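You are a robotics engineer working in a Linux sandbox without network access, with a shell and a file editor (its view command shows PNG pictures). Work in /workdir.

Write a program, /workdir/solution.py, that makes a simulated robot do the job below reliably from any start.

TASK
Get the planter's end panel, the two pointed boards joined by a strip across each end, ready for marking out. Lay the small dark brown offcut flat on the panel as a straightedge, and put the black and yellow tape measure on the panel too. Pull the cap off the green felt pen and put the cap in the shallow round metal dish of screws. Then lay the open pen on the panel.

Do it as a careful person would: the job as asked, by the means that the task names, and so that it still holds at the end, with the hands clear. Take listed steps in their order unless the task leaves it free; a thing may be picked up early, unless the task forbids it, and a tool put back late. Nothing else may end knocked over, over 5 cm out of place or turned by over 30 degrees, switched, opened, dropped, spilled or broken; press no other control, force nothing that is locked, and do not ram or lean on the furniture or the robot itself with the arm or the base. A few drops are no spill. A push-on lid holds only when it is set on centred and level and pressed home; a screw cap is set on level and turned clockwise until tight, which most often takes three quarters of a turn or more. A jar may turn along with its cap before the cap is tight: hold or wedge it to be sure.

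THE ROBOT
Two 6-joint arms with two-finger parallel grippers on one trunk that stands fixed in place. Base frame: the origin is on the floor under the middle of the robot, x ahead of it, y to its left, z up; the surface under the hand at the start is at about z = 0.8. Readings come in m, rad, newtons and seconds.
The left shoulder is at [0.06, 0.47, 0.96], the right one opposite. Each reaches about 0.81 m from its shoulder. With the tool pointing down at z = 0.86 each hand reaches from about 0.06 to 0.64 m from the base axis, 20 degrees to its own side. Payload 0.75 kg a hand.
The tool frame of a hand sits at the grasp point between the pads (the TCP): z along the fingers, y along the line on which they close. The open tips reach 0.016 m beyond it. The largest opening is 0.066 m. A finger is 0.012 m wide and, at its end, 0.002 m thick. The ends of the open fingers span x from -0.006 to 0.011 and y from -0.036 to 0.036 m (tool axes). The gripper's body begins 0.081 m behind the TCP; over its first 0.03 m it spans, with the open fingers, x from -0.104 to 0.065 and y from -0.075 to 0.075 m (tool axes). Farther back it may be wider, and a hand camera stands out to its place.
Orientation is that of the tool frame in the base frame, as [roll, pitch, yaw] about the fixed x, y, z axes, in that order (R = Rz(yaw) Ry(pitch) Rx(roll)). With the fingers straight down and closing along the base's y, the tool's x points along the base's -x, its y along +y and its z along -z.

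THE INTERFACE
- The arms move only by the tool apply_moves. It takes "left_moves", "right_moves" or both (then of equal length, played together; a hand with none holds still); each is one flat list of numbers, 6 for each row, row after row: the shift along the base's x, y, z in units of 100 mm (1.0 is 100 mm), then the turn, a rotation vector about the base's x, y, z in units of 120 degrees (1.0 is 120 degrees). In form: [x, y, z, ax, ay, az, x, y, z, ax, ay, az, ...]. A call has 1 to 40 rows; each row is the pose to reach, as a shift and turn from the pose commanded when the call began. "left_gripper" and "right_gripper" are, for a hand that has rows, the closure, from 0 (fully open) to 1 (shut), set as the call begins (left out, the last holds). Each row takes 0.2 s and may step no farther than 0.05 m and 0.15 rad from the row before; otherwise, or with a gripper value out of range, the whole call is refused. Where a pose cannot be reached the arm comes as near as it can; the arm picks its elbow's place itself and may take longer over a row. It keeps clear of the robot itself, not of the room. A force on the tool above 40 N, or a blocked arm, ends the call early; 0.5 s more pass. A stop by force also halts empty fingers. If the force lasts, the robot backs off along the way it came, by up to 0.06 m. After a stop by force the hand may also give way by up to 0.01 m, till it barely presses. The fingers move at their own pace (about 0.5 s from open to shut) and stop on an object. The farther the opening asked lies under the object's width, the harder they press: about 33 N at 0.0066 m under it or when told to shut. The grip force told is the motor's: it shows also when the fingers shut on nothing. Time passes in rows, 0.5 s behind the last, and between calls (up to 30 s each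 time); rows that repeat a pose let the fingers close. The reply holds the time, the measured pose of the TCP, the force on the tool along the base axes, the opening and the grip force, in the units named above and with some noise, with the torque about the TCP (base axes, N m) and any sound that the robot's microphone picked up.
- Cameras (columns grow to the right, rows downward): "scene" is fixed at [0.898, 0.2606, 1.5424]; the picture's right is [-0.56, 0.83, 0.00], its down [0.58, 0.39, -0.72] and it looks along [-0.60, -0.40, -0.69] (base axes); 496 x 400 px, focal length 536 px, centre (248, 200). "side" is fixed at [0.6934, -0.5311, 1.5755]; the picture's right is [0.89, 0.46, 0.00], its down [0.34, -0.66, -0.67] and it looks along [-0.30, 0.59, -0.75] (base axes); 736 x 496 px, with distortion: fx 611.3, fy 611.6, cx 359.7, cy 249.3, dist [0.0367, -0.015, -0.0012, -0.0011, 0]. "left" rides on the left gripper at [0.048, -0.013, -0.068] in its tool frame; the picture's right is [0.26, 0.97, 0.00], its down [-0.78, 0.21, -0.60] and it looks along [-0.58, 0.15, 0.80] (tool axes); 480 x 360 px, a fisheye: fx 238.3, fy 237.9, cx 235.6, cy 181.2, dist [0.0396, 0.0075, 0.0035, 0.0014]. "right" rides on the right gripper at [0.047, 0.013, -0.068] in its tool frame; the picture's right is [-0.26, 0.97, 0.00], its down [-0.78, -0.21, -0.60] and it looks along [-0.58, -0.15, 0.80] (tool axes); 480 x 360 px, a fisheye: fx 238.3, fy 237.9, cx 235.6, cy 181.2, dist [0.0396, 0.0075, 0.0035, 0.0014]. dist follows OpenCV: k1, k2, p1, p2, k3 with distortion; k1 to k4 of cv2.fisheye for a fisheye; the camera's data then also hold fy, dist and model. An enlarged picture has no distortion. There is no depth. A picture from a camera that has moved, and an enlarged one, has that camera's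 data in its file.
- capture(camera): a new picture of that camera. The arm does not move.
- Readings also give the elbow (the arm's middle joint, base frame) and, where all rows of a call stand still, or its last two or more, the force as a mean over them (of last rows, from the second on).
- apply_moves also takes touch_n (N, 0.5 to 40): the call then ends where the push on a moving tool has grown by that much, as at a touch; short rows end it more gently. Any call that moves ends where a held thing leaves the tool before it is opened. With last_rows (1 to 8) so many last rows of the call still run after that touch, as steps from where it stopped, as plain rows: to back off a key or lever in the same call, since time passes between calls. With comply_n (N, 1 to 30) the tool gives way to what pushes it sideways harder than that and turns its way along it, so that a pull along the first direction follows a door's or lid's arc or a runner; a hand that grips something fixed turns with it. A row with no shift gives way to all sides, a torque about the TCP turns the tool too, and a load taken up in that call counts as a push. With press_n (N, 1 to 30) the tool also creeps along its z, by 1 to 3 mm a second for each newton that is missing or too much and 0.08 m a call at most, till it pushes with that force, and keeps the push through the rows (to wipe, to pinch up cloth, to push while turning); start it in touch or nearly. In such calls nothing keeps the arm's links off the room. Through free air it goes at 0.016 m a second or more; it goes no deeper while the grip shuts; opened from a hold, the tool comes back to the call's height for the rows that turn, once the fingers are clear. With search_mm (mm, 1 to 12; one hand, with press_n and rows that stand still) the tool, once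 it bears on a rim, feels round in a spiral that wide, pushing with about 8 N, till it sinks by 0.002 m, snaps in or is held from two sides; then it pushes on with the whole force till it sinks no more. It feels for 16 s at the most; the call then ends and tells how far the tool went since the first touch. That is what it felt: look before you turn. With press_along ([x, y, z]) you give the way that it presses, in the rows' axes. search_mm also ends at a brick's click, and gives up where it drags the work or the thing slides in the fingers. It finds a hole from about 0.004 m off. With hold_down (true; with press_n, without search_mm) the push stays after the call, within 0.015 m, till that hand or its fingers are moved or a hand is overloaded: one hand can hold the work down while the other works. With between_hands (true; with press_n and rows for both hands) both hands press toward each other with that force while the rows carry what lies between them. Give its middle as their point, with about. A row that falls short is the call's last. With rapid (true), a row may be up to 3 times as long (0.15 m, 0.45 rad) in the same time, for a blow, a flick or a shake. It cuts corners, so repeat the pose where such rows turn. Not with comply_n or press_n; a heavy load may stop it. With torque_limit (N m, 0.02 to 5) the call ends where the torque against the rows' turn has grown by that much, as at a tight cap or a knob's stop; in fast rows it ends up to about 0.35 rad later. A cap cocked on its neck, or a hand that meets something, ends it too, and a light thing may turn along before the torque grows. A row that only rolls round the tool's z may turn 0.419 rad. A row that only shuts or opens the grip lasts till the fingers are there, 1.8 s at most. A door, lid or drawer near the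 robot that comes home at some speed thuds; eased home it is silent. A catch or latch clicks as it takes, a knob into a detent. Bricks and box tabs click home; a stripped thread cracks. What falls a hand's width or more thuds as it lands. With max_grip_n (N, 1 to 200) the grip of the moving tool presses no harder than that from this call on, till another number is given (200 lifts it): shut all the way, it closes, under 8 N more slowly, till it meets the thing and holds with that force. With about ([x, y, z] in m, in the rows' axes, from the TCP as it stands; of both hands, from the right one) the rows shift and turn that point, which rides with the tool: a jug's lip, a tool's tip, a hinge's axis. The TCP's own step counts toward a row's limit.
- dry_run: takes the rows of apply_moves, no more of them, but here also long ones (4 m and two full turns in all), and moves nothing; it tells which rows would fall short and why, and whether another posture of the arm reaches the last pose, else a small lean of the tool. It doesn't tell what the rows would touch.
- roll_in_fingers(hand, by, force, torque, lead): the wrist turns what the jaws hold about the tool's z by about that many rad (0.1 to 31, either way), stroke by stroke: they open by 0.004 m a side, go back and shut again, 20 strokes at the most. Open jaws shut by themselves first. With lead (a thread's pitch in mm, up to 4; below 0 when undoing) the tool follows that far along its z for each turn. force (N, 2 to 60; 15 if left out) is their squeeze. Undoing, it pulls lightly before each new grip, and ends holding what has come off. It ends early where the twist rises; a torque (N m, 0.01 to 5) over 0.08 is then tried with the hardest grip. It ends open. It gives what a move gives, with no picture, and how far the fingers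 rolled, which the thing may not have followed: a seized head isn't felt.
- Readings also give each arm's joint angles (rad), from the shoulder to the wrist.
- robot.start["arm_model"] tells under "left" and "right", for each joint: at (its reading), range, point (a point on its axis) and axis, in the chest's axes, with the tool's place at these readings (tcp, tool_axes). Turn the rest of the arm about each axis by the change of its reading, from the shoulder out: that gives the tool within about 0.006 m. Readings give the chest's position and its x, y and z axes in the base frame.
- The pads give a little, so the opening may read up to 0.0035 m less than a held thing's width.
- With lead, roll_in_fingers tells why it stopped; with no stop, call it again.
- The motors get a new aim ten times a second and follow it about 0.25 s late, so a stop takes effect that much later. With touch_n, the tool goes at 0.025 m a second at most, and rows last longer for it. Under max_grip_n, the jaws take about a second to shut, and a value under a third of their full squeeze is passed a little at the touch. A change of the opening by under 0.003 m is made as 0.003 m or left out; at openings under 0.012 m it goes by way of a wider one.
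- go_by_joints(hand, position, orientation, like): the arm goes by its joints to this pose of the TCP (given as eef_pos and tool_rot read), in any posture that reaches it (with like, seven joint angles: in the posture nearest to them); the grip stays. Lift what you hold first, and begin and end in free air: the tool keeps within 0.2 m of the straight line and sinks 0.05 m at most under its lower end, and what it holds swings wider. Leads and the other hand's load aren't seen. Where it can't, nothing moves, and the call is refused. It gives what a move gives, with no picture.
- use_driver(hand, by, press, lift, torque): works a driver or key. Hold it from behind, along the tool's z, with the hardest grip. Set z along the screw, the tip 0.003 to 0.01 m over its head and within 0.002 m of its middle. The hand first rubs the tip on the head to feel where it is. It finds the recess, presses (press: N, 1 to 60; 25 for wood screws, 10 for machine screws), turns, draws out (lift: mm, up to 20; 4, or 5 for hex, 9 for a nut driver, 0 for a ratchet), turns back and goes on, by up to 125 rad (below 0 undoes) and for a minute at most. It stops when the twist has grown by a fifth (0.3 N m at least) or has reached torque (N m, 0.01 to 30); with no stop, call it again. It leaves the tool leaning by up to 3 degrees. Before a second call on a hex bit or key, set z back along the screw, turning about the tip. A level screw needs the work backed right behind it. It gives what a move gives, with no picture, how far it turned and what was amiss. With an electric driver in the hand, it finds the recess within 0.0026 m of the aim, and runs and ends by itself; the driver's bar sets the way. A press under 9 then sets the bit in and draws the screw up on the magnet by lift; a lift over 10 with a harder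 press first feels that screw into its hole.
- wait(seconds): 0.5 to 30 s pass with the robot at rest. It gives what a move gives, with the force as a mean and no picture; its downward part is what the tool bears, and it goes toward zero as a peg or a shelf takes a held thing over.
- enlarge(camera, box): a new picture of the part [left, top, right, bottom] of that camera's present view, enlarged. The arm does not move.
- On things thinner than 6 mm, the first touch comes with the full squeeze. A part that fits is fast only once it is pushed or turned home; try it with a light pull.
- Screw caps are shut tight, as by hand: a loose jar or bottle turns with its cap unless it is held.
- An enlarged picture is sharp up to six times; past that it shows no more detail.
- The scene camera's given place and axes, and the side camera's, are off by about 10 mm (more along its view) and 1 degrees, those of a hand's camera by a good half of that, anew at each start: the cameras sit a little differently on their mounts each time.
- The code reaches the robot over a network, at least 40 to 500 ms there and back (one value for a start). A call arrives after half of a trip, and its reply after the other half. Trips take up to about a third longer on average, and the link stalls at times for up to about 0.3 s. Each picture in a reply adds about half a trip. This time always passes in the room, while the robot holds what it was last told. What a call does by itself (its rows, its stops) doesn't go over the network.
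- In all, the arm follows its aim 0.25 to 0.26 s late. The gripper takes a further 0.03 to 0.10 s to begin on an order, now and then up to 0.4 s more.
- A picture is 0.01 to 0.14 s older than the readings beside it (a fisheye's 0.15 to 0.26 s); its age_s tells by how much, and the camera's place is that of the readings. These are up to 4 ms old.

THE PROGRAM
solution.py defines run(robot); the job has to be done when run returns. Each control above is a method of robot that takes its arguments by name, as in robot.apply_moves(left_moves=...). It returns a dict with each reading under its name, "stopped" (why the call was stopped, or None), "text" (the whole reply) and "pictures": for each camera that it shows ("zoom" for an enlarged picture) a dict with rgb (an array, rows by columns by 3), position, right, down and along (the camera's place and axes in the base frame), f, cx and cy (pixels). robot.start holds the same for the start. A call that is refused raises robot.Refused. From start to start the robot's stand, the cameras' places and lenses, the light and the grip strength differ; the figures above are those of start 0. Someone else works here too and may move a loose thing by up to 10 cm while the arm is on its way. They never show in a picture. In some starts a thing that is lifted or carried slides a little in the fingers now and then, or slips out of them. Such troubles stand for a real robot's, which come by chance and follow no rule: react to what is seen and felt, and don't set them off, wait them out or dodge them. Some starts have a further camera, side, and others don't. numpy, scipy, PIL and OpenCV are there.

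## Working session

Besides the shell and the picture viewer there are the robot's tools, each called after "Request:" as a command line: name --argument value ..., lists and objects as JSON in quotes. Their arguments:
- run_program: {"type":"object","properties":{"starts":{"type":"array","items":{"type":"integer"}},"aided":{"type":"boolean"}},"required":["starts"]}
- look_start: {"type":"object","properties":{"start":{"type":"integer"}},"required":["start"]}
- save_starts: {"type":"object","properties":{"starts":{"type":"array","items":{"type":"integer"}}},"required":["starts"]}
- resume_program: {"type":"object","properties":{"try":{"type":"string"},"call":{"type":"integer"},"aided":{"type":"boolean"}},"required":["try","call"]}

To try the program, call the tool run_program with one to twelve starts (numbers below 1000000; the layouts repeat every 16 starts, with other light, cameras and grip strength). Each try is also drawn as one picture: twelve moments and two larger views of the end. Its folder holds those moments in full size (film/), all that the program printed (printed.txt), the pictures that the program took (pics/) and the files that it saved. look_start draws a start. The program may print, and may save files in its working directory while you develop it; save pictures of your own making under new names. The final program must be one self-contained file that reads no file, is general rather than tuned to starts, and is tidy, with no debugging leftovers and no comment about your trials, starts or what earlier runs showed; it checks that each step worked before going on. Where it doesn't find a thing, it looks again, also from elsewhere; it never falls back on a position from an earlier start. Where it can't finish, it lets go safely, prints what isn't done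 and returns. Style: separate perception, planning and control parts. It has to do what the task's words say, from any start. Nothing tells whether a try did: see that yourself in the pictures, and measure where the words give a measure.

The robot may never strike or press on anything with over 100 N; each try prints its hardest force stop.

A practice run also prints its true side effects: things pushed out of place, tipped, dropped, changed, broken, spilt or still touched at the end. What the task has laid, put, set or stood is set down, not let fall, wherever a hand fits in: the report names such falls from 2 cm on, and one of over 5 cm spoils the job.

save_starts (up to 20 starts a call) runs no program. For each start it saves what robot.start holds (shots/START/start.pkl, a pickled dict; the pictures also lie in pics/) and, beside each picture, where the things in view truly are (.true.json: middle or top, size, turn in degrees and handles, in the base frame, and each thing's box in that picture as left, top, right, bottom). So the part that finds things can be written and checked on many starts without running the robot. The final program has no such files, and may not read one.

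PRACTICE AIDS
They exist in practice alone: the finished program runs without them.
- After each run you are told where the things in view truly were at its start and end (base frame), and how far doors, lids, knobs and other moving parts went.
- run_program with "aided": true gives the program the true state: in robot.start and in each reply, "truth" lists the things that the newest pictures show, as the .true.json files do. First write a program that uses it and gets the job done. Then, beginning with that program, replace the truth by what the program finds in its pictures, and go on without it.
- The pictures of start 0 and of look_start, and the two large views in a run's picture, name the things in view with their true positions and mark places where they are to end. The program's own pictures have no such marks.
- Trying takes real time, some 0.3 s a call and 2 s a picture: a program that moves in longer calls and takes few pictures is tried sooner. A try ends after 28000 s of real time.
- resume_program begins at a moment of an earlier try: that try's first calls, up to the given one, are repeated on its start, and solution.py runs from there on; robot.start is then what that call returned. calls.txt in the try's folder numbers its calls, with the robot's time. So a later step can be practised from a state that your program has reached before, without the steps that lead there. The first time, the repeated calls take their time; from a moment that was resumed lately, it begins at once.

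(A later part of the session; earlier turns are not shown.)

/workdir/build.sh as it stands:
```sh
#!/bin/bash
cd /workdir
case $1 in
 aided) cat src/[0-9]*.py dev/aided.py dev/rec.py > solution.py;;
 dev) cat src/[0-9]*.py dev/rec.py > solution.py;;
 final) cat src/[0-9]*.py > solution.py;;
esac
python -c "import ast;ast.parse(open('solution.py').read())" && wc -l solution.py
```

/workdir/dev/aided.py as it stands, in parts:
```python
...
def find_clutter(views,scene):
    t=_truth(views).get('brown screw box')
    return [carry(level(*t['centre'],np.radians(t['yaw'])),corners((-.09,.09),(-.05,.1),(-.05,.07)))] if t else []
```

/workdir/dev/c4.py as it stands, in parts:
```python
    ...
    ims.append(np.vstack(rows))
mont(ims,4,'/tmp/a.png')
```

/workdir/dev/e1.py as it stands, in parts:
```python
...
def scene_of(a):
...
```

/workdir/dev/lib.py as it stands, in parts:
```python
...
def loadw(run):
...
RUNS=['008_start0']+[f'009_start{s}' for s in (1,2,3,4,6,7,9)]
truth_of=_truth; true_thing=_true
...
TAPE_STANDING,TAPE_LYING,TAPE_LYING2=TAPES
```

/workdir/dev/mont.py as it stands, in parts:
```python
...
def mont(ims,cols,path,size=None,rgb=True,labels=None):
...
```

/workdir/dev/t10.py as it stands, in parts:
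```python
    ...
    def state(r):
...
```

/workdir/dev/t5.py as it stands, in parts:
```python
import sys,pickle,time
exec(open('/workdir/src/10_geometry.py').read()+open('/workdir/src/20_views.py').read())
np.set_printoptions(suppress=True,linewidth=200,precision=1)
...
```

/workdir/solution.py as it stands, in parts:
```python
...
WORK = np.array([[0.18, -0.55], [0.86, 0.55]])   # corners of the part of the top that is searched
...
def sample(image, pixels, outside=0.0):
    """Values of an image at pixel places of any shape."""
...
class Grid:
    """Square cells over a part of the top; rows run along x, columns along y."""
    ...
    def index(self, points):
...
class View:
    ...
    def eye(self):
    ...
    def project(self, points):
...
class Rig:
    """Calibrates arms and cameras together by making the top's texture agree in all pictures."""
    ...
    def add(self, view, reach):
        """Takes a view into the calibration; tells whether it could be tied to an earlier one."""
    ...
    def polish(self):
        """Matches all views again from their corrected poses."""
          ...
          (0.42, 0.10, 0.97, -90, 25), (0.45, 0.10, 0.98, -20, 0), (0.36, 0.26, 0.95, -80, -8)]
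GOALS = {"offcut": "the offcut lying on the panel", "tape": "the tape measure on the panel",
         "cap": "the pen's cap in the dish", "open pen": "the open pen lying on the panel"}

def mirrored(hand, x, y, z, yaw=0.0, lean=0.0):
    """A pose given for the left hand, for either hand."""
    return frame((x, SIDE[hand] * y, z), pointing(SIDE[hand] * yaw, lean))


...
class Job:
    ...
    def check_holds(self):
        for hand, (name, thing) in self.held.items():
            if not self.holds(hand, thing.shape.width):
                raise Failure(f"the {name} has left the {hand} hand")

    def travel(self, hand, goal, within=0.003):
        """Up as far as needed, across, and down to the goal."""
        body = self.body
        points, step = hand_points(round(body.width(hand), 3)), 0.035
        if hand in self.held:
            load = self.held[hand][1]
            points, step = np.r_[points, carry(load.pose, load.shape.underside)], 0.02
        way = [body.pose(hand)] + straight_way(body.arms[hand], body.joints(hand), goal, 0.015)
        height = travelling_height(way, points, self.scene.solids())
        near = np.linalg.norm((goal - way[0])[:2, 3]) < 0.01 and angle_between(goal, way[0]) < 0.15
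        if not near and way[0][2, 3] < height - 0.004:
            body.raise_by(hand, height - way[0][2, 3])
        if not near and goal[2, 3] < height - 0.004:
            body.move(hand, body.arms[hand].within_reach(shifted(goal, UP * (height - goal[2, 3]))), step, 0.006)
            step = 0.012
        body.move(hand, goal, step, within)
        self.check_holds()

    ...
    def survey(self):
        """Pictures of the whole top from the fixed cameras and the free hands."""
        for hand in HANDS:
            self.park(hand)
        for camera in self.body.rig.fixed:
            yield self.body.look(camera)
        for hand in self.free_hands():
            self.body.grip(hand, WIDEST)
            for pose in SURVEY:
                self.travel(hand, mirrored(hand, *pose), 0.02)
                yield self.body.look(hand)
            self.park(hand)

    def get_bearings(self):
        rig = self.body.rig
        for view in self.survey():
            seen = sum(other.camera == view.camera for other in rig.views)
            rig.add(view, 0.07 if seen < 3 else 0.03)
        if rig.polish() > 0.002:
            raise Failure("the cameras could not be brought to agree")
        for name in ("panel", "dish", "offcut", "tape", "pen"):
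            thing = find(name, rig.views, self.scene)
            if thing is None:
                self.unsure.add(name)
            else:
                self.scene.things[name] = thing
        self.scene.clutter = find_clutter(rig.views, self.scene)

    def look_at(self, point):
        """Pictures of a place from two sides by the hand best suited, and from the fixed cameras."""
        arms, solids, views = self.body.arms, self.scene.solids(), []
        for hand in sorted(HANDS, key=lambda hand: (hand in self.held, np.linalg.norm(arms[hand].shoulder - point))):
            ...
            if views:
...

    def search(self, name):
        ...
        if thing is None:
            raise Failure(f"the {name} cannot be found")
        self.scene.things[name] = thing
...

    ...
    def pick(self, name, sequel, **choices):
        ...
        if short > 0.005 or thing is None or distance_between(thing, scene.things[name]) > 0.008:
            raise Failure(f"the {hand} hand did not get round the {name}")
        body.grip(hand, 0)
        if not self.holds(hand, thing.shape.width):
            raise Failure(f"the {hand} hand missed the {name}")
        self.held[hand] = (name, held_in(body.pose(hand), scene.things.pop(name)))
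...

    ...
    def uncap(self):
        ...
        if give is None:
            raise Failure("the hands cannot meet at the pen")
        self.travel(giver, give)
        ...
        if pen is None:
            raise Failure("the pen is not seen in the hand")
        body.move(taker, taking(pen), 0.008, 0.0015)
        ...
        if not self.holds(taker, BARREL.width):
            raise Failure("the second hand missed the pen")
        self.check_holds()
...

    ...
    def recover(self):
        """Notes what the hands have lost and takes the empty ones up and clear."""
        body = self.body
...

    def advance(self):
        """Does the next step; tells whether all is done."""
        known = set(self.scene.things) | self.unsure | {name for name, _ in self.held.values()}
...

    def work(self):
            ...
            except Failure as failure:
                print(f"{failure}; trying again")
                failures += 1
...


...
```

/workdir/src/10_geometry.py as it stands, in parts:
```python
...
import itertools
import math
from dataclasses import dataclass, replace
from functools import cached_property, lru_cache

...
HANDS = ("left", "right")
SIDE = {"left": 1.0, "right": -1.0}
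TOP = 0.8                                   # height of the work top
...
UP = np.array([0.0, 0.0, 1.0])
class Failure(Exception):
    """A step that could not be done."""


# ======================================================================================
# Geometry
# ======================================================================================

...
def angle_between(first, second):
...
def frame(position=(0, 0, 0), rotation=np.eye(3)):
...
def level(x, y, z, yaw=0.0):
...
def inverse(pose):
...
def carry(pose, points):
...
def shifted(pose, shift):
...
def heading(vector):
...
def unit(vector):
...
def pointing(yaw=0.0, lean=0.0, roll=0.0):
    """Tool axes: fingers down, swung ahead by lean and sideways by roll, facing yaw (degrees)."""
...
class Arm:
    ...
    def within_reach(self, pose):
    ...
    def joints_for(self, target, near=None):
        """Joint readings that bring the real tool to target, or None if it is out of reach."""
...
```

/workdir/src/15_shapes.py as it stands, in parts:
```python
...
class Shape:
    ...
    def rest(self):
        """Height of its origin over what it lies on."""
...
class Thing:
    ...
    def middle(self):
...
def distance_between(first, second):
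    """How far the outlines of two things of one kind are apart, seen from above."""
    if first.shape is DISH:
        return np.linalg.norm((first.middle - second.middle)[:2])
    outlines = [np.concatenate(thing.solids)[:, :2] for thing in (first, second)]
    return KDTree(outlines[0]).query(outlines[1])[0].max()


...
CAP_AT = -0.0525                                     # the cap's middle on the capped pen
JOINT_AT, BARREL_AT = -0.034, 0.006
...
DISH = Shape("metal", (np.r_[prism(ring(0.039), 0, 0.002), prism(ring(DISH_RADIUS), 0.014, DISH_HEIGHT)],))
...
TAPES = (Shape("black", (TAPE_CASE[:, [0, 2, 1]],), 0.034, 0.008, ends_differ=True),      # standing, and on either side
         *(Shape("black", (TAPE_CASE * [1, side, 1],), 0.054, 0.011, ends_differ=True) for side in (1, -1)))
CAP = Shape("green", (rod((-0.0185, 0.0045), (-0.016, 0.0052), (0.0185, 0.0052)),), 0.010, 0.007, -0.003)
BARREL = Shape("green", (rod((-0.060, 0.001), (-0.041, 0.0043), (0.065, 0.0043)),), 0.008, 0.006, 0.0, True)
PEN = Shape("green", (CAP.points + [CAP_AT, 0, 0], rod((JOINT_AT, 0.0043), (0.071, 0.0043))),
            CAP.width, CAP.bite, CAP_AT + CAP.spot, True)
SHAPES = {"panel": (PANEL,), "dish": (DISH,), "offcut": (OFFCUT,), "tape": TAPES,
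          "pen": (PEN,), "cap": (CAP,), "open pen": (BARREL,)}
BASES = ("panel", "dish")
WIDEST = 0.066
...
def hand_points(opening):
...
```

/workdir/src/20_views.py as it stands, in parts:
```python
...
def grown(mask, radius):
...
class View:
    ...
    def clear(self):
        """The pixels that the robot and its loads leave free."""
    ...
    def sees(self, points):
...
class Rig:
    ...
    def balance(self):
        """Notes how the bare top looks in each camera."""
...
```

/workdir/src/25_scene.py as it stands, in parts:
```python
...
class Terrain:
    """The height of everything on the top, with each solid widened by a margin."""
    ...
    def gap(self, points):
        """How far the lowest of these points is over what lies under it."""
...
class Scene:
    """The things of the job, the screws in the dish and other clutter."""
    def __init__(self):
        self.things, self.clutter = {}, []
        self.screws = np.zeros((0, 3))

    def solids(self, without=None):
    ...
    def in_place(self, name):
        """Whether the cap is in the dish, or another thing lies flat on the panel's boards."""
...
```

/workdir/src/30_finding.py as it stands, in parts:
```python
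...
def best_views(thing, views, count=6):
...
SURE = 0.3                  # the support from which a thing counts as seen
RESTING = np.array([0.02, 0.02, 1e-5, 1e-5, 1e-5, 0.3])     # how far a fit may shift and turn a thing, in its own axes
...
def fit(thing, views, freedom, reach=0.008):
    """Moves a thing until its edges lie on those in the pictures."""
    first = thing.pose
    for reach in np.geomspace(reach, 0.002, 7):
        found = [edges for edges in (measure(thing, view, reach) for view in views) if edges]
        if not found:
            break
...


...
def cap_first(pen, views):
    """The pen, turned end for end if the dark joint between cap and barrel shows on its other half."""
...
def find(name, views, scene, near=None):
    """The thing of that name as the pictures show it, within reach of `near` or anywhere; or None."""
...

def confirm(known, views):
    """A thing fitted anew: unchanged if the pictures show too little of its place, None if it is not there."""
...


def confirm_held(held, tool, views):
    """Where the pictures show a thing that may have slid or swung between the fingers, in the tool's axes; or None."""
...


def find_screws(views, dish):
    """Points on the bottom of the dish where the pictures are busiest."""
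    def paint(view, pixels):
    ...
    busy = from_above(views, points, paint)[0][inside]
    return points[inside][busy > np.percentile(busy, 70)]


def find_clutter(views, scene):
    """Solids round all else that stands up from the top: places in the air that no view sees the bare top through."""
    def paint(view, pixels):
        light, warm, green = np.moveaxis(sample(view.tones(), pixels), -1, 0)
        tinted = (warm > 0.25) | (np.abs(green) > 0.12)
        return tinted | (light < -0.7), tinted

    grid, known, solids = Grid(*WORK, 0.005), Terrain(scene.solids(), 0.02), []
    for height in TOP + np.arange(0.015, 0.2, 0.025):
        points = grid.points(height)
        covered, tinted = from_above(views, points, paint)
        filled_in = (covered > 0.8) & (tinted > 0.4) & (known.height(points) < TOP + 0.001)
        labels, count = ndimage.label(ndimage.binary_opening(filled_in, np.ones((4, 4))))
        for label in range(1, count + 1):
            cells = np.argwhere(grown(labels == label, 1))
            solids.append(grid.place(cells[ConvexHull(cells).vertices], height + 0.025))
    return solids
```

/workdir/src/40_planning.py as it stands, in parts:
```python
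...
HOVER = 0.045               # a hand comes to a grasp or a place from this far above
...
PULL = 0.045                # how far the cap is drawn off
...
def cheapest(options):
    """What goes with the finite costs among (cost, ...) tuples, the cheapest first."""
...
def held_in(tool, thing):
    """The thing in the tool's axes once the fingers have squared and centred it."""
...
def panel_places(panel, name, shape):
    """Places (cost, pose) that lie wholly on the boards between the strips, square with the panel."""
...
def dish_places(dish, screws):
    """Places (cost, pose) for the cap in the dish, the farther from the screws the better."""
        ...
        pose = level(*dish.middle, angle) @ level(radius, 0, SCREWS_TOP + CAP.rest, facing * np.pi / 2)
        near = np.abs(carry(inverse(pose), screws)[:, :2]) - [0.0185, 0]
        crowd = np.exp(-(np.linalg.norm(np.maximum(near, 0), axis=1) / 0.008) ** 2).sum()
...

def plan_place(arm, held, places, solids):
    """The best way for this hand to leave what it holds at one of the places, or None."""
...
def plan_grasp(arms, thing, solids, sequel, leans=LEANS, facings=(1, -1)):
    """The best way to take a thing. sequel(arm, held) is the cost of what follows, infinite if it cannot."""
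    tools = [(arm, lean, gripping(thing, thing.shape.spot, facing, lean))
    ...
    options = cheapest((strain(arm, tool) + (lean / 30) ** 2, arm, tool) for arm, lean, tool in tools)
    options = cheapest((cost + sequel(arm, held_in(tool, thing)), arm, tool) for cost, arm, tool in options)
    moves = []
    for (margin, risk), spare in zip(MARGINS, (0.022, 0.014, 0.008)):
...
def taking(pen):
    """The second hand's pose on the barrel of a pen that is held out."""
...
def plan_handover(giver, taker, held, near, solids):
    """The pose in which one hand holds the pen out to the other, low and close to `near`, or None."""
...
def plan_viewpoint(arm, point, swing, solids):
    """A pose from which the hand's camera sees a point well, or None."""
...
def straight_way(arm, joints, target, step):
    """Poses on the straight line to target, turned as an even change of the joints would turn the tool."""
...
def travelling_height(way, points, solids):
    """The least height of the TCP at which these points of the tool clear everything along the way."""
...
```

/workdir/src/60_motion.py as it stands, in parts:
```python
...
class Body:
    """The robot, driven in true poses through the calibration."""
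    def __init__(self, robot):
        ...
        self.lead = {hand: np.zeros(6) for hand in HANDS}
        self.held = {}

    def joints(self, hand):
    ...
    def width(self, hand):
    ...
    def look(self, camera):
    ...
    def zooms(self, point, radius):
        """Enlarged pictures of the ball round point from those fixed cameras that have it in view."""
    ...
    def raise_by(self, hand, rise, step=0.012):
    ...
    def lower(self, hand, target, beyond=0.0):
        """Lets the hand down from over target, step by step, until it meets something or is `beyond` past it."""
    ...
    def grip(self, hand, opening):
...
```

```bash
cd /workdir && python - <<'E'
p='src/10_geometry.py'; s=open(p).read()
s=s.replace('''    """A step that could not be done."""
''','''    """A step that could not be done."""


class Awkward(Failure):
    """A step for which there is no plan as things lie."""
''')
open(p,'w').write(s)

p='src/15_shapes.py'; s=open(p).read()
s=s.replace('''"pen": (PEN,), "cap"''','''"pen": (PEN, BARREL), "cap"''')
s=s.replace('''    """How far the outlines of two things of one kind are apart, seen from above."""
    if first.shape is DISH:
        return np.linalg.norm((first.middle - second.middle)[:2])
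    outlines = [np.concatenate(thing.solids)[:, :2] for thing in (first, second)]
    return KDTree(outlines[0]).query(outlines[1])[0].max()
''','''    """How far the corners of two things of one kind are apart."""
    return KDTree(np.concatenate(first.solids)).query(np.concatenate(second.solids))[0].max()
''')
open(p,'w').write(s)

p='src/25_scene.py'; s=open(p).read()
s=s.replace('''        self.screws = np.zeros((0, 3))
''','''        self.screws = np.zeros((0, 3))      # from the middle of the dish
        self.ground = []                    # outlines of things that have stood on the top
''')
open(p,'w').write(s)

p='src/30_finding.py'; s=open(p).read()
s=s.replace('''    first = thing.pose
    for reach''','''    first = thing.pose
    if thing.shape is DISH:
        freedom = np.r_[freedom[:5], 1e-5]
    for reach''')
s=s.replace('''    """Points on the bottom of the dish where the pictures are busiest."""''','''    """Places on the bottom of the dish, from its middle, where the pictures are busiest."""''')
s=s.replace("return points[inside][busy > np.percentile(busy, 70)]","return points[inside][busy > np.percentile(busy, 70)] - dish.middle")
open(p,'w').write(s)

p='src/40_planning.py'; s=open(p).read()
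s=s.replace("near = np.abs(carry(inverse(pose), screws)[:, :2]) - [0.0185, 0]","near = np.abs(carry(inverse(pose), dish.middle + screws)[:, :2]) - [0.0185, 0]")
s=s.replace('''def plan_place(''','''def spare_places(ground, shape, near):
    """Places (cost, pose) on the part of the top that has borne things, best close to `near` and pointing ahead."""
    border, places = ConvexHull(np.concatenate(ground)).equations, []
    steps = np.arange(-0.24, 0.25, 0.03)
    for dx, dy, yaw in itertools.product(steps, 2 * steps, np.radians(np.arange(-180, 180, 30))):
        pose = level(near[0] + dx, near[1] + dy, TOP + shape.rest, yaw)
        if (carry(pose, shape.points)[:, :2] @ border[:, :2].T + border[:, 2]).max() < 0:
            places.append(((np.hypot(dx, dy) / 0.05) ** 2 + 3 * yaw ** 2, pose))
    return places


def plan_place(''')
open(p,'w').write(s)
E
cat > src/70_job.py <<'E'
# ======================================================================================
# Control: the job
# ======================================================================================

PARK = (0.30, 0.50, 1.05)
WAIT = (0.42, 0.36)
SURVEY = [(0.44, 0.32, 1.02, 0, 0), (0.48, 0.22, 0.96, 70, 0), (0.38, 0.18, 0.96, 0, 28),
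          (0.42, 0.10, 0.97, -90, 25), (0.45, 0.10, 0.98, -20, 0), (0.36, 0.26, 0.95, -80, -8)]
FREE_HEIGHT = TOP + 0.1     # an empty hand travels at least this high
MOVED = 0.007               # a thing that is seen farther off than this is searched for anew
MOST_STEPS, MOST_FAILURES = 45, 10
GOALS = {"offcut": "the offcut lying flat on the panel", "tape": "the tape measure on the panel",
         "cap": "the pen's cap in the dish", "open pen": "the open pen lying on the panel"}


def mirrored(hand, x, y, z, yaw=0.0, lean=0.0):
    """A pose given for the left hand, for either hand."""
    return frame((x, SIDE[hand] * y, z), pointing(SIDE[hand] * yaw, lean))


def other_than(hand):
    return HANDS[1 - HANDS.index(hand)]


class Job:
    def __init__(self, robot):
        self.body, self.scene = Body(robot), Scene()
        self.things, self.held = self.scene.things, self.body.held
        self.calibrated = False
        self.unsure = set()                 # things that must be searched for before they are used
        self.laid = set()                   # things that a hand has set down in their place

    # ---- moving ----

    def free_hands(self):
        return [hand for hand in HANDS if hand not in self.held]

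    def holder(self, name):
        return next((hand for hand, (held, _) in self.held.items() if held == name), None)

    def holds(self, hand, width):
        return -0.0045 < self.body.width(hand) - width < 0.004

    def check_holds(self):
        for hand, (name, thing) in self.held.items():
            if not self.holds(hand, thing.shape.width):
                raise Failure(f"the {name} has left the {hand} hand")

    def travel(self, hand, goal, within=0.003):
        """Up as far as needed, across, and down to the goal."""
        body, start = self.body, self.body.pose(hand)
        distance, angle = np.linalg.norm((goal - start)[:3, 3]), angle_between(goal, start)
        if distance < within and angle < 8 * within:
            return
        points, step, height = hand_points(round(body.width(hand), 3)), 0.035, FREE_HEIGHT * (distance > 0.08)
        if hand in self.held:
            load = self.held[hand][1]
            points, step, height = np.r_[points, carry(load.pose, load.shape.underside)], 0.02, 0.0
        if np.linalg.norm((goal - start)[:2, 3]) > 0.01 or angle > 0.15:
            way = [start] + straight_way(body.arms[hand], body.joints(hand), goal, 0.015)
            height = max(height, travelling_height(way, points, self.scene.solids()))
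            if start[2, 3] < height - 0.004:
                body.raise_by(hand, height - start[2, 3])
            if goal[2, 3] < height - 0.004:
                body.move(hand, body.arms[hand].within_reach(shifted(goal, UP * (height - goal[2, 3]))), step, 0.006)
                step = 0.012
        body.move(hand, goal, step, within)
        self.check_holds()

    def park(self, hand):
        pose = self.body.pose(hand)
        if hand in self.held:
            self.travel(hand, frame((WAIT[0], SIDE[hand] * WAIT[1], pose[2, 3]), pose[:3, :3]), 0.03)
        else:
            self.travel(hand, mirrored(hand, *PARK), 0.03)

    def bring(self, hand, goal, within=0.003):
        """Takes a hand to a goal after getting the other one out of its way."""
        other = other_than(hand)
        if other not in self.held or np.linalg.norm((self.body.pose(other) - goal)[:2, 3]) < 0.19:
            self.park(other)
        self.travel(hand, goal, within)

    # ---- looking ----

    def survey(self):
        """Pictures of the whole top from the fixed cameras and the free hands."""
        body = self.body
        for hand in HANDS:
            self.park(hand)
        for camera in body.rig.fixed:
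            yield body.look(camera)
        for hand in self.free_hands():
            body.grip(hand, WIDEST)
            for pose in (mirrored(hand, *pose) for pose in SURVEY):
                if body.arms[hand].joints_for(pose) is not None:
                    self.travel(hand, pose, 0.02)
                    yield body.look(hand)
            self.park(hand)

    def get_bearings(self):
        """Calibrates arms and cameras on the top, and finds everything on it."""
        rig, views = self.body.rig, []
        for view in self.survey():
            rig.add(view, 0.07 if sum(other.camera == view.camera for other in views) < 3 else 0.03)
            views.append(view)
        if rig.polish() > 0.002:
            raise Failure("the cameras could not be brought to agree")
        rig.balance()
        self.calibrated = True
        for name in (*BASES, "offcut", "tape", "pen"):
            self.unsure.add(name)
            if self.locate(name, views) and name != "pen":
                self.scene.ground.append(np.concatenate(self.things[name].solids)[:, :2])
        self.scene.clutter = find_clutter(views, self.scene)

    def look_at(self, point):
        """Pictures of a place from two sides by the hand best suited, and from the fixed cameras."""
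        arms, solids, views = self.body.arms, self.scene.solids(), []
        for hand in sorted(HANDS, key=lambda hand: (hand in self.held, np.linalg.norm(arms[hand].shoulder - point))):
            poses = [plan_viewpoint(arms[hand], point, swing, solids) for swing in (-35, 35, 0)]
            for pose in [pose for pose in poses if pose is not None][:2]:
                self.bring(hand, pose, 0.01)
                if hand not in self.held and self.body.width(hand) < WIDEST - 0.005:
                    self.body.grip(hand, WIDEST)
                views.append(self.body.look(hand))
            if views:
                break
        return views + self.body.zooms(point, 0.2)

    def forget(self, *names):
        for name in names:
            self.things.pop(name, None)
            self.unsure.discard(name)

    def locate(self, name, views, near=None, sure=SURE):
        """Finds a thing in pictures and notes its place, and whether the pen has its cap on."""
        thing = find(name, views, self.scene, near)
        if thing is None and name in ("cap", "open pen") and not self.held:
            whole = find("pen", views, self.scene, near)
            if whole is not None and whole.shape is PEN and whole.clarity > 2 * SURE:
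                self.forget("cap", "open pen")
                name, thing = "pen", whole
        if thing is None or thing.clarity < sure:
            return False
        if name == "pen" and thing.shape is BARREL:
            self.forget("pen")
            self.unsure.add("cap")
            name = "open pen"
        if name == "dish":
            self.scene.screws = find_screws(views, thing)
        self.things[name] = thing
        self.unsure.discard(name)
        return True

    def search(self, name, views=()):
        """Finds a thing anew: in the pictures at hand, by a look round its last place, or all over the top."""
        self.unsure.add(name)
        if name in self.things:
            point = np.r_[self.things[name].middle[:2], TOP]
            if len(views) > 1 and self.locate(name, views, point, 0.55):
                return views
            views = self.look_at(point)
            if self.locate(name, views, point):
                return views
        views = list(self.survey())
        if not self.locate(name, views):
            raise Failure(f"the {name} cannot be found")
        self.scene.clutter = find_clutter(views, self.scene)
        return views

    def notice(self, views, closely=None):
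        """Checks all known things against new pictures, refitting the one named; tells whether any had moved."""
        moved = False
        for name, known in list(self.things.items()):
            if name in self.unsure or name not in self.things:
                continue
            thing = confirm(known, views, name == closely)
            if thing is None or distance_between(known, thing) > MOVED:
                self.search(name, views)
                moved |= name not in self.things or distance_between(known, self.things[name]) > MOVED / 2
            elif name == closely:
                self.things[name] = thing
        return moved

    def check_load(self, hand, views):
        """Looks how a thing sits in the hand; tells whether it has slid."""
        name, held = self.held[hand]
        seen = confirm_held(held, self.body.pose(hand), views)
        if seen is None or distance_between(held, held_in(np.eye(4), seen)) < 0.005:
            return False
        self.held[hand] = (name, held_in(np.eye(4), seen))
        return True

    # ---- handling ----

    def approach(self, plan, anchor, rise):
        """Brings a hand over the move that plan() gives, planning anew until the pictures from there show no change.
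        Returns the move as it follows from the last sight of the thing that it is anchored to."""
        for attempt in range(6):
            move = plan()
            hand, before, above = move.hand, self.things[anchor], shifted(move.pose, UP * rise)
            self.bring(hand, above)
            views = [self.body.look(hand)] + self.body.zooms(move.pose[:3, 3], 0.2)
            slid = hand in self.held and attempt < 3 and self.check_load(hand, views)
            if not self.notice(views, anchor) and not slid:
                self.bring(hand, above, 0.005)
                return replace(move, pose=self.things[anchor].pose @ inverse(before.pose) @ move.pose)
            if anchor not in self.things:
                break
        raise Failure(f"the {anchor} is not where it was thought to be")

    def middle_ground(self):
        """A place within easy reach of both hands, between the panel and the dish."""
        return (self.things["dish"].middle + self.things["panel"].middle) / 2

    def plan_leaving(self, arm, name, held, aside=False):
        if aside:
            places = spare_places(self.scene.ground, held.shape, self.middle_ground())
        elif name == "cap":
            places = dish_places(self.things["dish"], self.scene.screws)
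        else:
            places = panel_places(self.things["panel"], name, held.shape)
        return plan_place(arm, held, places, self.scene.solids("pen" if name == "cap" and "pen" in self.things else name))

    def pick(self, name, sequel, **choices):
        """Takes a thing in a way that allows the move that sequel(arm, held) plans."""
        def plan():
            arms = [body.arms[hand] for hand in self.free_hands()]
            grasp = plan_grasp(arms, self.things[name], self.scene.solids(name), sequel, **choices)
            if grasp is None:
                raise Awkward(f"no hand can take the {name} as it lies")
            return grasp

        body = self.body
        grasp = self.approach(plan, name, HOVER)
        hand, shape = grasp.hand, self.things[name].shape
        body.grip(hand, grasp.opening)
        self.unsure.add(name)
        self.laid.discard(name)
        if body.lower(hand, grasp.pose, 0.003 if shape.colour == "green" else 0) > 0.55 * (shape.bite + shape.rest):
            raise Failure(f"the {hand} hand did not get round the {name}")
        body.grip(hand, 0)
        if not self.holds(hand, shape.width):
            raise Failure(f"the {hand} hand missed the {name}")
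        self.held[hand] = (name, held_in(body.pose(hand), self.things[name]))
        self.forget(name)
        body.raise_by(hand, 0.022, 0.008)
        self.check_holds()

    def let_go(self, hand):
        """Notes that what a hand held is now somewhere under it."""
        name, held = self.held.pop(hand)
        self.things[name] = held.moved(self.body.pose(hand))
        self.unsure.add(name)

    def release(self, hand, opening):
        self.let_go(hand)
        self.body.grip(hand, opening)
        self.body.raise_by(hand, 0.02, 0.006)
        self.body.raise_by(hand, 0.035)

    def place(self, name, aside=False):
        """Sets a held thing down in its place, or aside on the top."""
        def plan():
            move = self.plan_leaving(self.body.arms[hand], name, self.held[hand][1], aside)
            if move is None:
                raise Awkward(f"the {hand} hand has nowhere to put the {name}")
            return move

        hand, in_dish = self.holder(name), name == "cap" and not aside
        move = self.approach(plan, "dish" if in_dish else "panel", 0.028)
        self.body.lower(hand, move.pose, 0 if in_dish else 0.006)
        self.check_holds()
        self.laid.add(name)
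        self.release(hand, move.opening)

    def transfer(self, name, aside=False):
        if self.holder(name) is None:
            self.pick(name, lambda arm, held: self.plan_leaving(arm, name, held, aside))
        self.place(name, aside)

    def plan_meeting(self, giver, held):
        taker, near = self.body.arms[other_than(giver.hand)], self.middle_ground() - [0.09, 0, 0]
        return plan_handover(giver, taker, held, near, self.scene.solids("pen"))

    def take_pen(self):
        """Takes the pen by its cap, with a hand that can hold it out to the other and then reach the dish."""
        def sequel(arm, held):
            move = self.plan_leaving(arm, "cap", Thing(CAP, held.pose @ level(CAP_AT, 0, 0)))
            return move if move is not None and self.plan_meeting(arm, held) is not None else None

        self.pick("pen", sequel, leans=(25, 32), facings=(1,))

    def hold_out(self, giver, taker):
        """Holds the pen out with the second hand open before it; returns the pen as it is seen there."""
        body = self.body
        for _ in range(3):
            held = self.held[giver][1]
            give = self.plan_meeting(body.arms[giver], held)
            if give is None or abs(carry(held.pose, [PEN.spot, 0, 0])[0]) > 0.02:
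                raise Awkward("the hands cannot meet at the pen")
            self.bring(giver, give)
            pen = held.moved(body.pose(giver))
            views = body.zooms(pen.middle, 0.2)
            if self.notice(views):
                continue
            self.bring(giver, give)
            body.grip(taker, 0.04)
            for offset in ((0, 0.045, -0.07), (0, 0, -0.045)):
                self.travel(taker, taking(pen) @ frame(offset))
                views.append(body.look(taker))
            seen = confirm_held(held, body.pose(giver), views)
            if seen is None:
                raise Awkward("the pen is not seen in the hand")
            self.held[giver] = ("pen", held_in(np.eye(4), seen))
            if distance_between(held, seen) < 0.01:
                return seen.moved(body.pose(giver))
        raise Failure("the pen does not keep still in the hand")

    def uncap(self):
        """One hand holds the pen by its cap, the other takes the barrel, and the first draws the cap off."""
        body = self.body
        if self.holder("pen") is None:
            self.take_pen()
        giver = self.holder("pen")
        taker = other_than(giver)
        pen = self.hold_out(giver, taker)
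        body.move(taker, taking(pen), 0.008, 0.0015)
        body.grip(taker, 0)
        if not self.holds(taker, BARREL.width):
            raise Failure("the second hand missed the pen")
        before = {hand: body.pose(hand) for hand in HANDS}
        with suppress(Failure):
            body.move(giver, shifted(before[giver], -PULL * pen.pose[:3, 0]), 0.004, 0.006)
        body.rest()
        drawn = sum(way * (body.pose(hand) - before[hand])[:3, 3] for hand, way in ((giver, -1), (taker, 1)))
        keepers = [hand for hand in HANDS if self.holds(hand, PEN.width)]
        if len(keepers) == 2 and drawn @ pen.pose[:3, 0] > PULL / 2:
            self.held[giver] = ("cap", held_in(before[giver], Thing(CAP, pen.pose @ level(CAP_AT, 0, 0))))
            self.held[taker] = ("open pen", held_in(before[taker], Thing(BARREL, pen.pose @ level(BARREL_AT, 0, 0))))
            return
        if keepers == [taker]:
            self.held[taker] = (self.held.pop(giver)[0], held_in(before[taker], pen))
        raise (Awkward if len(keepers) == 1 else Failure)("the cap did not come off into the hand")

    # ---- the whole ----

    def undone(self):
        return [name for name in GOALS if name not in self.laid or name in self.unsure or name not in self.things
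                or not self.scene.in_place(name)]

    def recover(self):
        """Notes what the hands have lost and takes the empty ones up and clear."""
        body = self.body
        body.rest(1.0)
        for hand, (_, held) in list(self.held.items()):
            if not self.holds(hand, held.shape.width):
                self.let_go(hand)
        for hand in self.free_hands():
            if body.pose(hand)[2, 3] < FREE_HEIGHT - 0.01:
                if body.width(hand) > 0.003:
                    body.grip(hand, body.width(hand) + 0.008)
                body.raise_by(hand, FREE_HEIGHT - body.pose(hand)[2, 3])

    def make_way(self, name):
        """Changes how things lie when there is no plan for one of them."""
        self.recover()
        if self.holder(name) is None and name in GOALS and name not in self.unsure and self.scene.in_place(name):
            self.laid.add(name)
        elif self.held:
            self.place(name if self.holder(name) else next(iter(self.held.values()))[0], aside=True)
        elif name not in self.unsure:
            self.transfer(name, aside=True)

    def review(self):
        """A last look at everything, which leaves the hands clear; tells whether all is still in place."""
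        self.notice(self.look_at(self.things["dish"].middle))
        for _ in range(3):
            for hand in HANDS:
                self.park(hand)
            if not self.notice([view for base in BASES for view in self.body.zooms(self.things[base].middle, 0.22)]):
                break
        for hand in HANDS:
            self.park(hand)
        return not self.undone()

    def advance(self):
        """Does the next step; tells whether all is done."""
        if not self.calibrated:
            self.get_bearings()
        in_hand = [name for name in ("offcut", "tape", "pen", "cap") if self.holder(name)]
        name = next(iter(in_hand + self.undone()), None)
        if name == "cap" and "pen" in {*self.things, *self.unsure}:
            name = "pen"
        lost = [other for other in SHAPES if other in self.unsure and (other in self.things or other in (*BASES, name))]
        if lost:
            self.notice(self.search(lost[0]))
            return False
        if name is None:
            return self.review()
        try:
            self.uncap() if name == "pen" else self.transfer(name)
        except Awkward as awkward:
            print(f"{awkward}; making way")
            self.make_way(name)
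        return False

    def give_up(self):
        """Sets down whatever is held, takes the hands away and tells what is not done."""
        with suppress(Failure):
            self.recover()
        for hand, (name, held) in list(self.held.items()):
            with suppress(Failure):
                self.place(name, aside=True)
            if hand in self.held:
                with suppress(Failure):
                    pose = self.body.pose(hand)
                    drop = Terrain(self.scene.solids()).gap(np.concatenate(held.moved(pose).solids))
                    self.body.lower(hand, shifted(pose, -UP * drop), 0.01)
                with suppress(Failure):
                    self.release(hand, held.shape.width + 0.01)
        for hand in HANDS:
            with suppress(Failure):
                self.park(hand)
        print("Not done: " + ("; ".join(GOALS[name] for name in self.undone()) or "the last check"))

    def work(self):
        failures, troubled = 0, False
        for _ in range(MOST_STEPS):
            try:
                if troubled:
                    self.recover()
                troubled = False
                if self.advance():
                    print("Done: the panel is ready for marking out")
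                    return
            except Failure as failure:
                print(f"{failure}; trying again")
                failures, troubled = failures + 1, True
                if failures == MOST_FAILURES:
                    break
        self.give_up()


def run(robot):
    Job(robot).work()
E
python - <<'E'
p='/workdir/src/10_geometry.py'; s=open(p).read()
s=s.replace("import math\n","import math\nfrom contextlib import suppress\n")
open(p,'w').write(s)
p='/workdir/src/60_motion.py'; s=open(p).read()
s=s.replace("        self.held = {}\n","        self.held = {}          # hand -> (name, thing in the tool's axes)\n")
open(p,'w').write(s)
p='/workdir/src/40_planning.py'; s=open(p).read()
s=s.replace('''    """The best way to take a thing. sequel(arm, held) is the cost of what follows, infinite if it cannot."""''','''    """The best way to take a thing, or None. sequel(arm, held) plans the move that follows."""''')
s=s.replace('''    options = cheapest((cost + sequel(arm, held_in(tool, thing)), arm, tool) for cost, arm, tool in options)
''','''    sequels = [sequel(arm, held_in(tool, thing)) for _, arm, tool in options]
    options = cheapest((cost + move.cost, arm, tool) for (cost, arm, tool), move in zip(options, sequels) if move)
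''')
open(p,'w').write(s)
p='/workdir/src/30_finding.py'; s=open(p).read()
a=s.index('def confirm(known'); b=s.index('def confirm_held')
s=s[:a]+'''def confirm(known, views, closely):
    """A thing fitted anew, or None if it is not there. Unless it is looked for closely, it may be out of sight."""
    views = [view for view in views if unit(view.eye - known.middle)[2] > 0.4 or closely]
    thing = fit(known, views, RESTING)
    score, shown = support(thing, views)
    if shown < 0.6 and not closely:
        return known
    if score < np.clip(0.7 * known.clarity, SURE, 0.45):
        return None
    return cap_first(thing, views) if thing.shape is PEN else thing


'''+s[b:]
open(p,'w').write(s)
E
cat > dev/rec.py <<'E'


# ---- dev: recorder
import pickle as _pickle, sys as _sys, traceback as _tb, time as _time
_CALLS=[]; _VIEWS=[]; _ASKS=[]; TAPE_STANDING,TAPE_LYING,TAPE_LYING2=TAPES; _HOOK=[]
class _Rec:
    def __init__(s,r): s._r=r; s.start=r.start; s.Refused=r.Refused
    def __getattr__(s,n):
        def f(**k):
            out=getattr(s._r,n)(**k); _CALLS.append((n,k,out))
            for h in _HOOK: out=h(s._r,n,k,out)
            odd=[l for l in out['text'].split('\n') if not l.startswith(('time_s','left','right','chest')) and l.strip()]
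            if n in('apply_moves','wait') and (out.get('stopped') or odd): print('  !call',len(_CALLS),out.get('stopped'),' | '.join(odd)[:300])
            if len(_CALLS)>1200: raise RuntimeError('too many calls')
            return out
        return f
_view=Body.view
def _bview(s,camera,picture):
    v=_view(s,camera,picture); v.truth=_CALLS[-1][2].get('truth',[]); v.call=len(_CALLS); _VIEWS.append(v); return v
Body.view=_bview
def _tdump(t): return None if t is None else ([k for k,v in globals().items() if v is t.shape][0],t.pose,t.clarity)
def _tstr(t): return 'None' if t is None else f'{_tdump(t)[0]} {(t.middle*1000).round(1)} yaw {np.degrees(heading(t.pose[:3,0])):.1f} pitch {np.degrees(np.arcsin(t.pose[2,0])):.0f} c={t.clarity:.2f}'
_SUP=[]; _support=support
def support(t,v): _SUP.append(_support(t,v)); return _SUP[-1]
def _wrap_ask(fn):
    g=globals()[fn]
    def f(*a):
        t0=_time.process_time(); _SUP.clear(); out=g(*a); views=[x for x in a if isinstance(x,list)][0]; sc=[x for x in a if isinstance(x,Scene)]
        _ASKS.append(dict(fn=fn,args=[_tdump(x) if isinstance(x,Thing) else x for x in a if not isinstance(x,(list,Scene))],views=[v.call for v in views],things={k:_tdump(t) for k,t in sc[0].things.items()} if sc else {},clutter=sc[0].clutter if sc else [],out=_tdump(out) if isinstance(out,Thing) else out))
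        if fn=='confirm' and out is a[0]: return out
        extra=(f'd={1000*distance_between(a[0],out):.1f} ' if fn.startswith('confirm') and out is not None else '')+('s=%.2f/%.1f'%max(_SUP) if _SUP else '')
        print(f'  [{len(_CALLS)}] #{len(_ASKS)-1} {fn}',a[0] if isinstance(a[0],str) else _tdump(a[0])[0] if isinstance(a[0],Thing) else '',len(views),'->',_tstr(out) if isinstance(out,Thing) or out is None else len(out),extra,f'{_time.process_time()-t0:.1f}s')
        return out
    globals()[fn]=f
for _fn in ('find','confirm','confirm_held','find_screws','find_clutter'): _wrap_ask(_fn)
def _wrap_m(cls,fn):
    g=getattr(cls,fn)
    def f(s,hand,*a,**k):
        n=len(_CALLS); out=g(s,hand,*a,**k); b=s if cls is Body else s.body; P=b.pose(hand)
        miss=f'miss {((P-a[0])[:3,3]*1000).round(1)} {np.degrees(angle_between(P,a[0])):.1f}deg' if a and isinstance(a[0],np.ndarray) else ''
        print(f'[{len(_CALLS)}] {fn} {hand} {(P[:3,3]*1000).round(0)} yaw {np.degrees(heading(-P[:3,0])):.0f} lean {np.degrees(np.arccos(-P[2,2])):.0f} {miss} n={len(_CALLS)-n} F={b.state[hand+"_ft_force"]} w={b.width(hand)} t={b.state["time_s"]}')
        return out
    setattr(cls,fn,f)
for _c,_fn in ((Body,'lower'),(Body,'grip'),(Body,'move')): _wrap_m(_c,_fn)
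_polish=Rig.polish
def _pol(s):
    m=_polish(s); print(f'polish {m*1000:.2f} mm ties {len(s.ties)}',{c:sum(c in(a.camera,b.camera) for a,b in s.ties) for c in s.white}); return m
Rig.polish=_pol
_run=run
def run(robot):
    out=_sys.stdout; log=open('log.txt','w',buffering=1)
    class Tee:
        def write(s,x):
            log.write(x)
            if 'trying again' in x or 'making way' in x or 'one: ' in x or x.startswith('FAULT'): out.write(f'[{len(_CALLS)}] '+x[:120]+'\n')
        def flush(s): pass
    _sys.stdout=Tee(); np.set_printoptions(suppress=True,linewidth=200)
    try: _run(_Rec(robot))
    except Exception: log.write(_tb.format_exc()); out.write(_tb.format_exc()[-600:])
    finally:
        _sys.stdout=out; print(len(_CALLS),'calls')
        _pickle.dump(dict(start={k:v for k,v in robot.start.items() if k!='pictures'},calls=[(n,k,{a:b for a,b in r.items() if a!='pictures'}) for n,k,r in _CALLS],views={v.call:{k:x for k,x in v.__dict__.items() if not isinstance(x,np.ndarray) or x.ndim<2 or k in('rgb','pose','told')} for v in _VIEWS},asks=_ASKS),open('rec.pkl','wb'))
E
sed -i 's/^def thing(t): .*/def thing(t): return None if t is None else Thing(globals()[t[0]],*t[1:])/' dev/lib.py
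./build.sh dev; python -m pyflakes solution.py 2>/dev/null | head
cd dev; cat > c6.py <<'E'
from e1 import *
ims=[]
for run in RUNS[:8]:
    D=loadw(run); A=D['asks']; V=[D['views'][c] for c in A[0]['views']]; sc=scene_of(A[5]); t0=time.time()
    cl=find_clutter(V,sc); T=Terrain(cl+sc.solids()); m=cv2.resize((T.map[150:-150,150:-150]-TOP)*1500,None,fx=.35,fy=.35)[::-1,::-1]; ims.append(np.dstack([m]*3)); print(run,len(cl),time.time()-t0,max([s[0,2] for s in cl],default=0))
    d=fit(sc.things['dish'],V,RESTING); o=[]
    for W in (V,[D['views'][c] for c in A[14]['views']] if len(A)>14 else V):
        G=Grid(d.middle-.05,d.middle+.05,.0005); v=best_views(d,W)[0]; im=sample(v.rgb,v.project(G.points(TOP+.006))).copy(); S=find_screws(W,d)
        for i,j in G.index(S+d.middle).astype(int): im[i,j]=(255,0,0)
        c,p=min(dish_places(d,S),key=lambda x:x[0]); 
        for i,j in G.index(carry(p,CAP.underside)).astype(int): im[i-1:i+2,j-1:j+2]=(0,255,0)
        o.append(im)
    ims.append(np.hstack(o))
mont(ims,4,'/tmp/a.png')
E
python c6.py
```

```text
1765 solution.py
008_start0 21 0.9223518371582031 1.015
009_start1 16 0.9109585285186768 1.015
009_start2 30 0.9382948875427246 1.015
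009_start3 23 0.9485604763031006 1.015
009_start4 22 0.9194490909576416 1.015
009_start6 21 0.9705893993377686 1.015
009_start7 22 0.9449374675750732 1.015
009_start9 16 0.919525146484375 1.015
```

View /tmp/a.png

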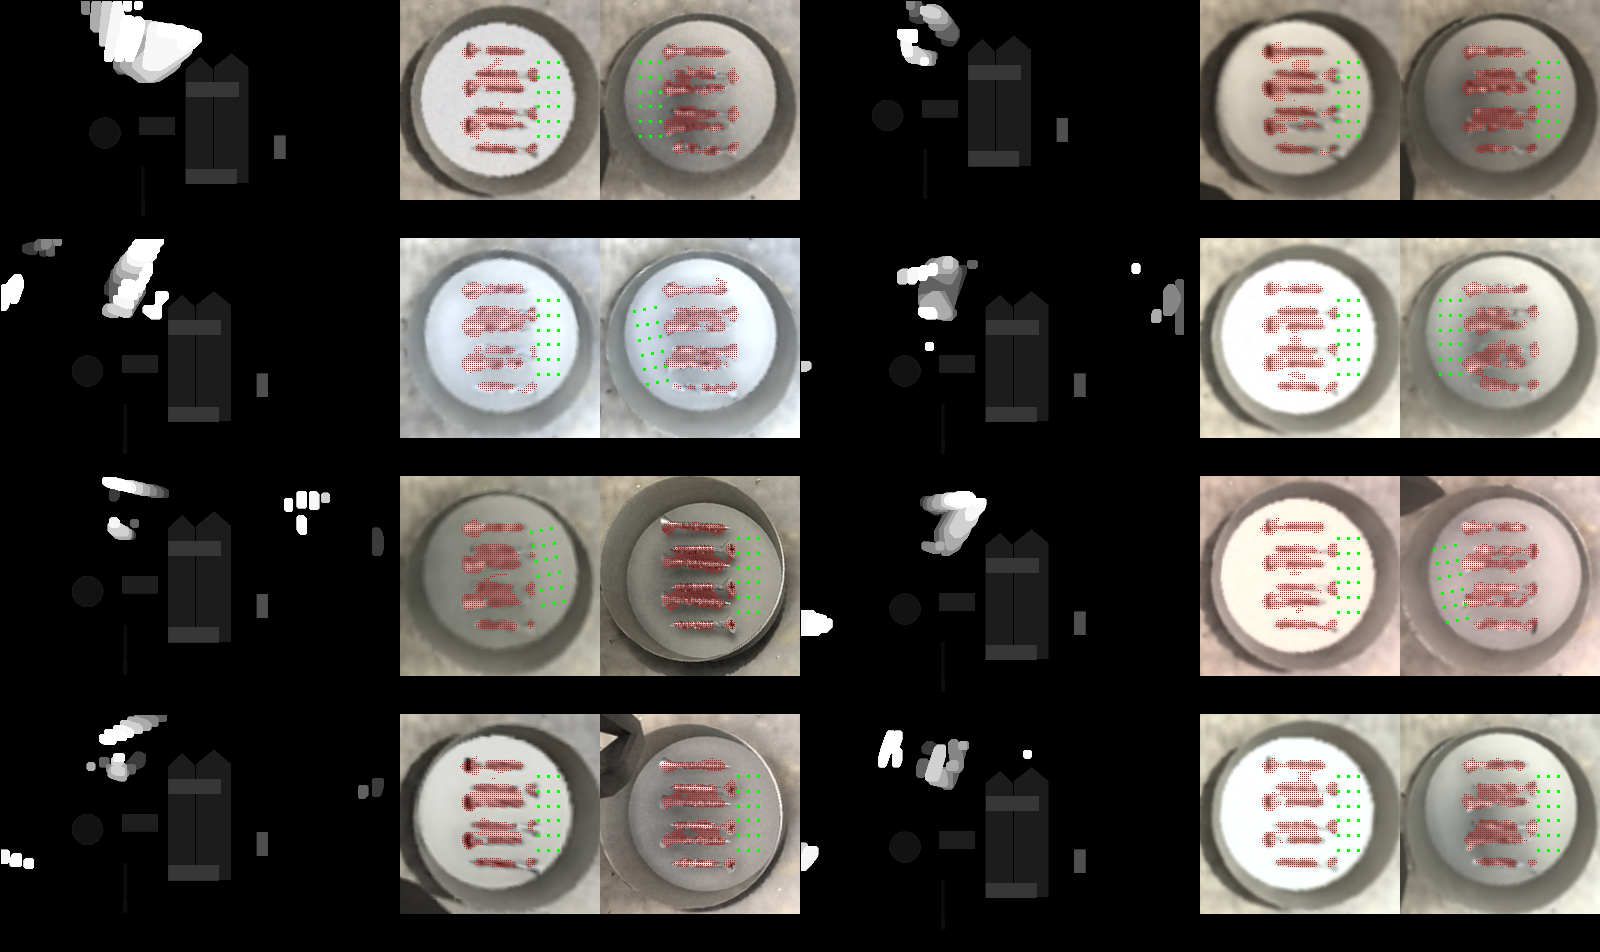

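```bash
cd /workdir && python - <<'E'
p='src/30_finding.py'; s=open(p).read()
a=s.index('def find_clutter')
s=s[:a]+'''def find_clutter(views, scene):
    """Solids round all else that stands on the top: places in the air through which hardly a view shows the top."""
    grid, tones = Grid(*WORK, 0.005), [view.tones() for view in views]
    standing, solids = Terrain(scene.solids(), 0.02).height(grid.points(TOP)) < TOP + 0.001, []
    for height in TOP + np.arange(0.02, 0.16, 0.02):
        points = grid.points(height)
        seen = np.array([view.sees(points) & (unit(view.eye - points)[..., 2] > 0.15) for view in views])
        light, warm, _ = np.moveaxis([sample(tone, view.project(points)) for view, tone in zip(views, tones)], -1, 0)
        count, tinted = seen.sum(axis=0), seen & (warm > 0.2)
        covered = (tinted | seen & (light < -0.6)).sum(axis=0)
        standing &= (count >= 3) & (covered >= 0.75 * count) & (tinted.sum(axis=0) >= 0.4 * count)
        labels, _ = ndimage.label(ndimage.binary_opening(standing, np.ones((4, 4))))
        standing = grown(labels > 0, 3)
        for label in np.unique(labels)[1:]:
            cells = np.argwhere(grown(labels == label, 1))
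            solids.append(grid.place(cells[ConvexHull(cells).vertices], height + 0.02))
    return solids


'''
open(p,'w').write(s)
E
cd dev; cat > c6.py <<'E'
from e1 import *
ims=[]
for run in RUNS[:8]:
    D=loadw(run); A=D['asks']; V=[D['views'][c] for c in A[0]['views']]; sc=scene_of(A[5]); t0=time.time()
    cl=find_clutter(V,sc); T=Terrain(cl+sc.solids()); m=np.dstack([(T.map-TOP)*1500]*3).clip(0,255).astype(np.uint8)
    b=truth_of(V)['brown screw box']; P=carry(level(*b['centre'],np.radians(b['yaw'])),np.array([[-1,-1,0],[-1,1,0],[1,1,0],[1,-1,0]])*b['size']/2); cv2.polylines(m,[T.GRID.index(P)[:,::-1].astype(np.int32)],True,(255,0,0),3)
    ims.append(cv2.resize(m[150:-150,150:-150],None,fx=.35,fy=.35)[::-1,::-1]); print(run,len(cl),time.time()-t0,max([s[0,2] for s in cl],default=0))
mont(ims,4,'/tmp/a.png')
E
python c6.py; cd ..; ./build.sh dev
```

```text
008_start0 8 0.5248103141784668 0.9400000000000001
009_start1 17 0.5655221939086914 0.9400000000000001
009_start2 14 0.512169361114502 0.9600000000000001
009_start3 8 0.47687602043151855 0.9400000000000001
009_start4 12 0.4693276882171631 0.9400000000000001
009_start6 9 0.5319819450378418 0.9400000000000001
009_start7 11 0.513789176940918 0.9400000000000001
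009_start9 17 0.5185585021972656 0.9600000000000001
1767 solution.py
```

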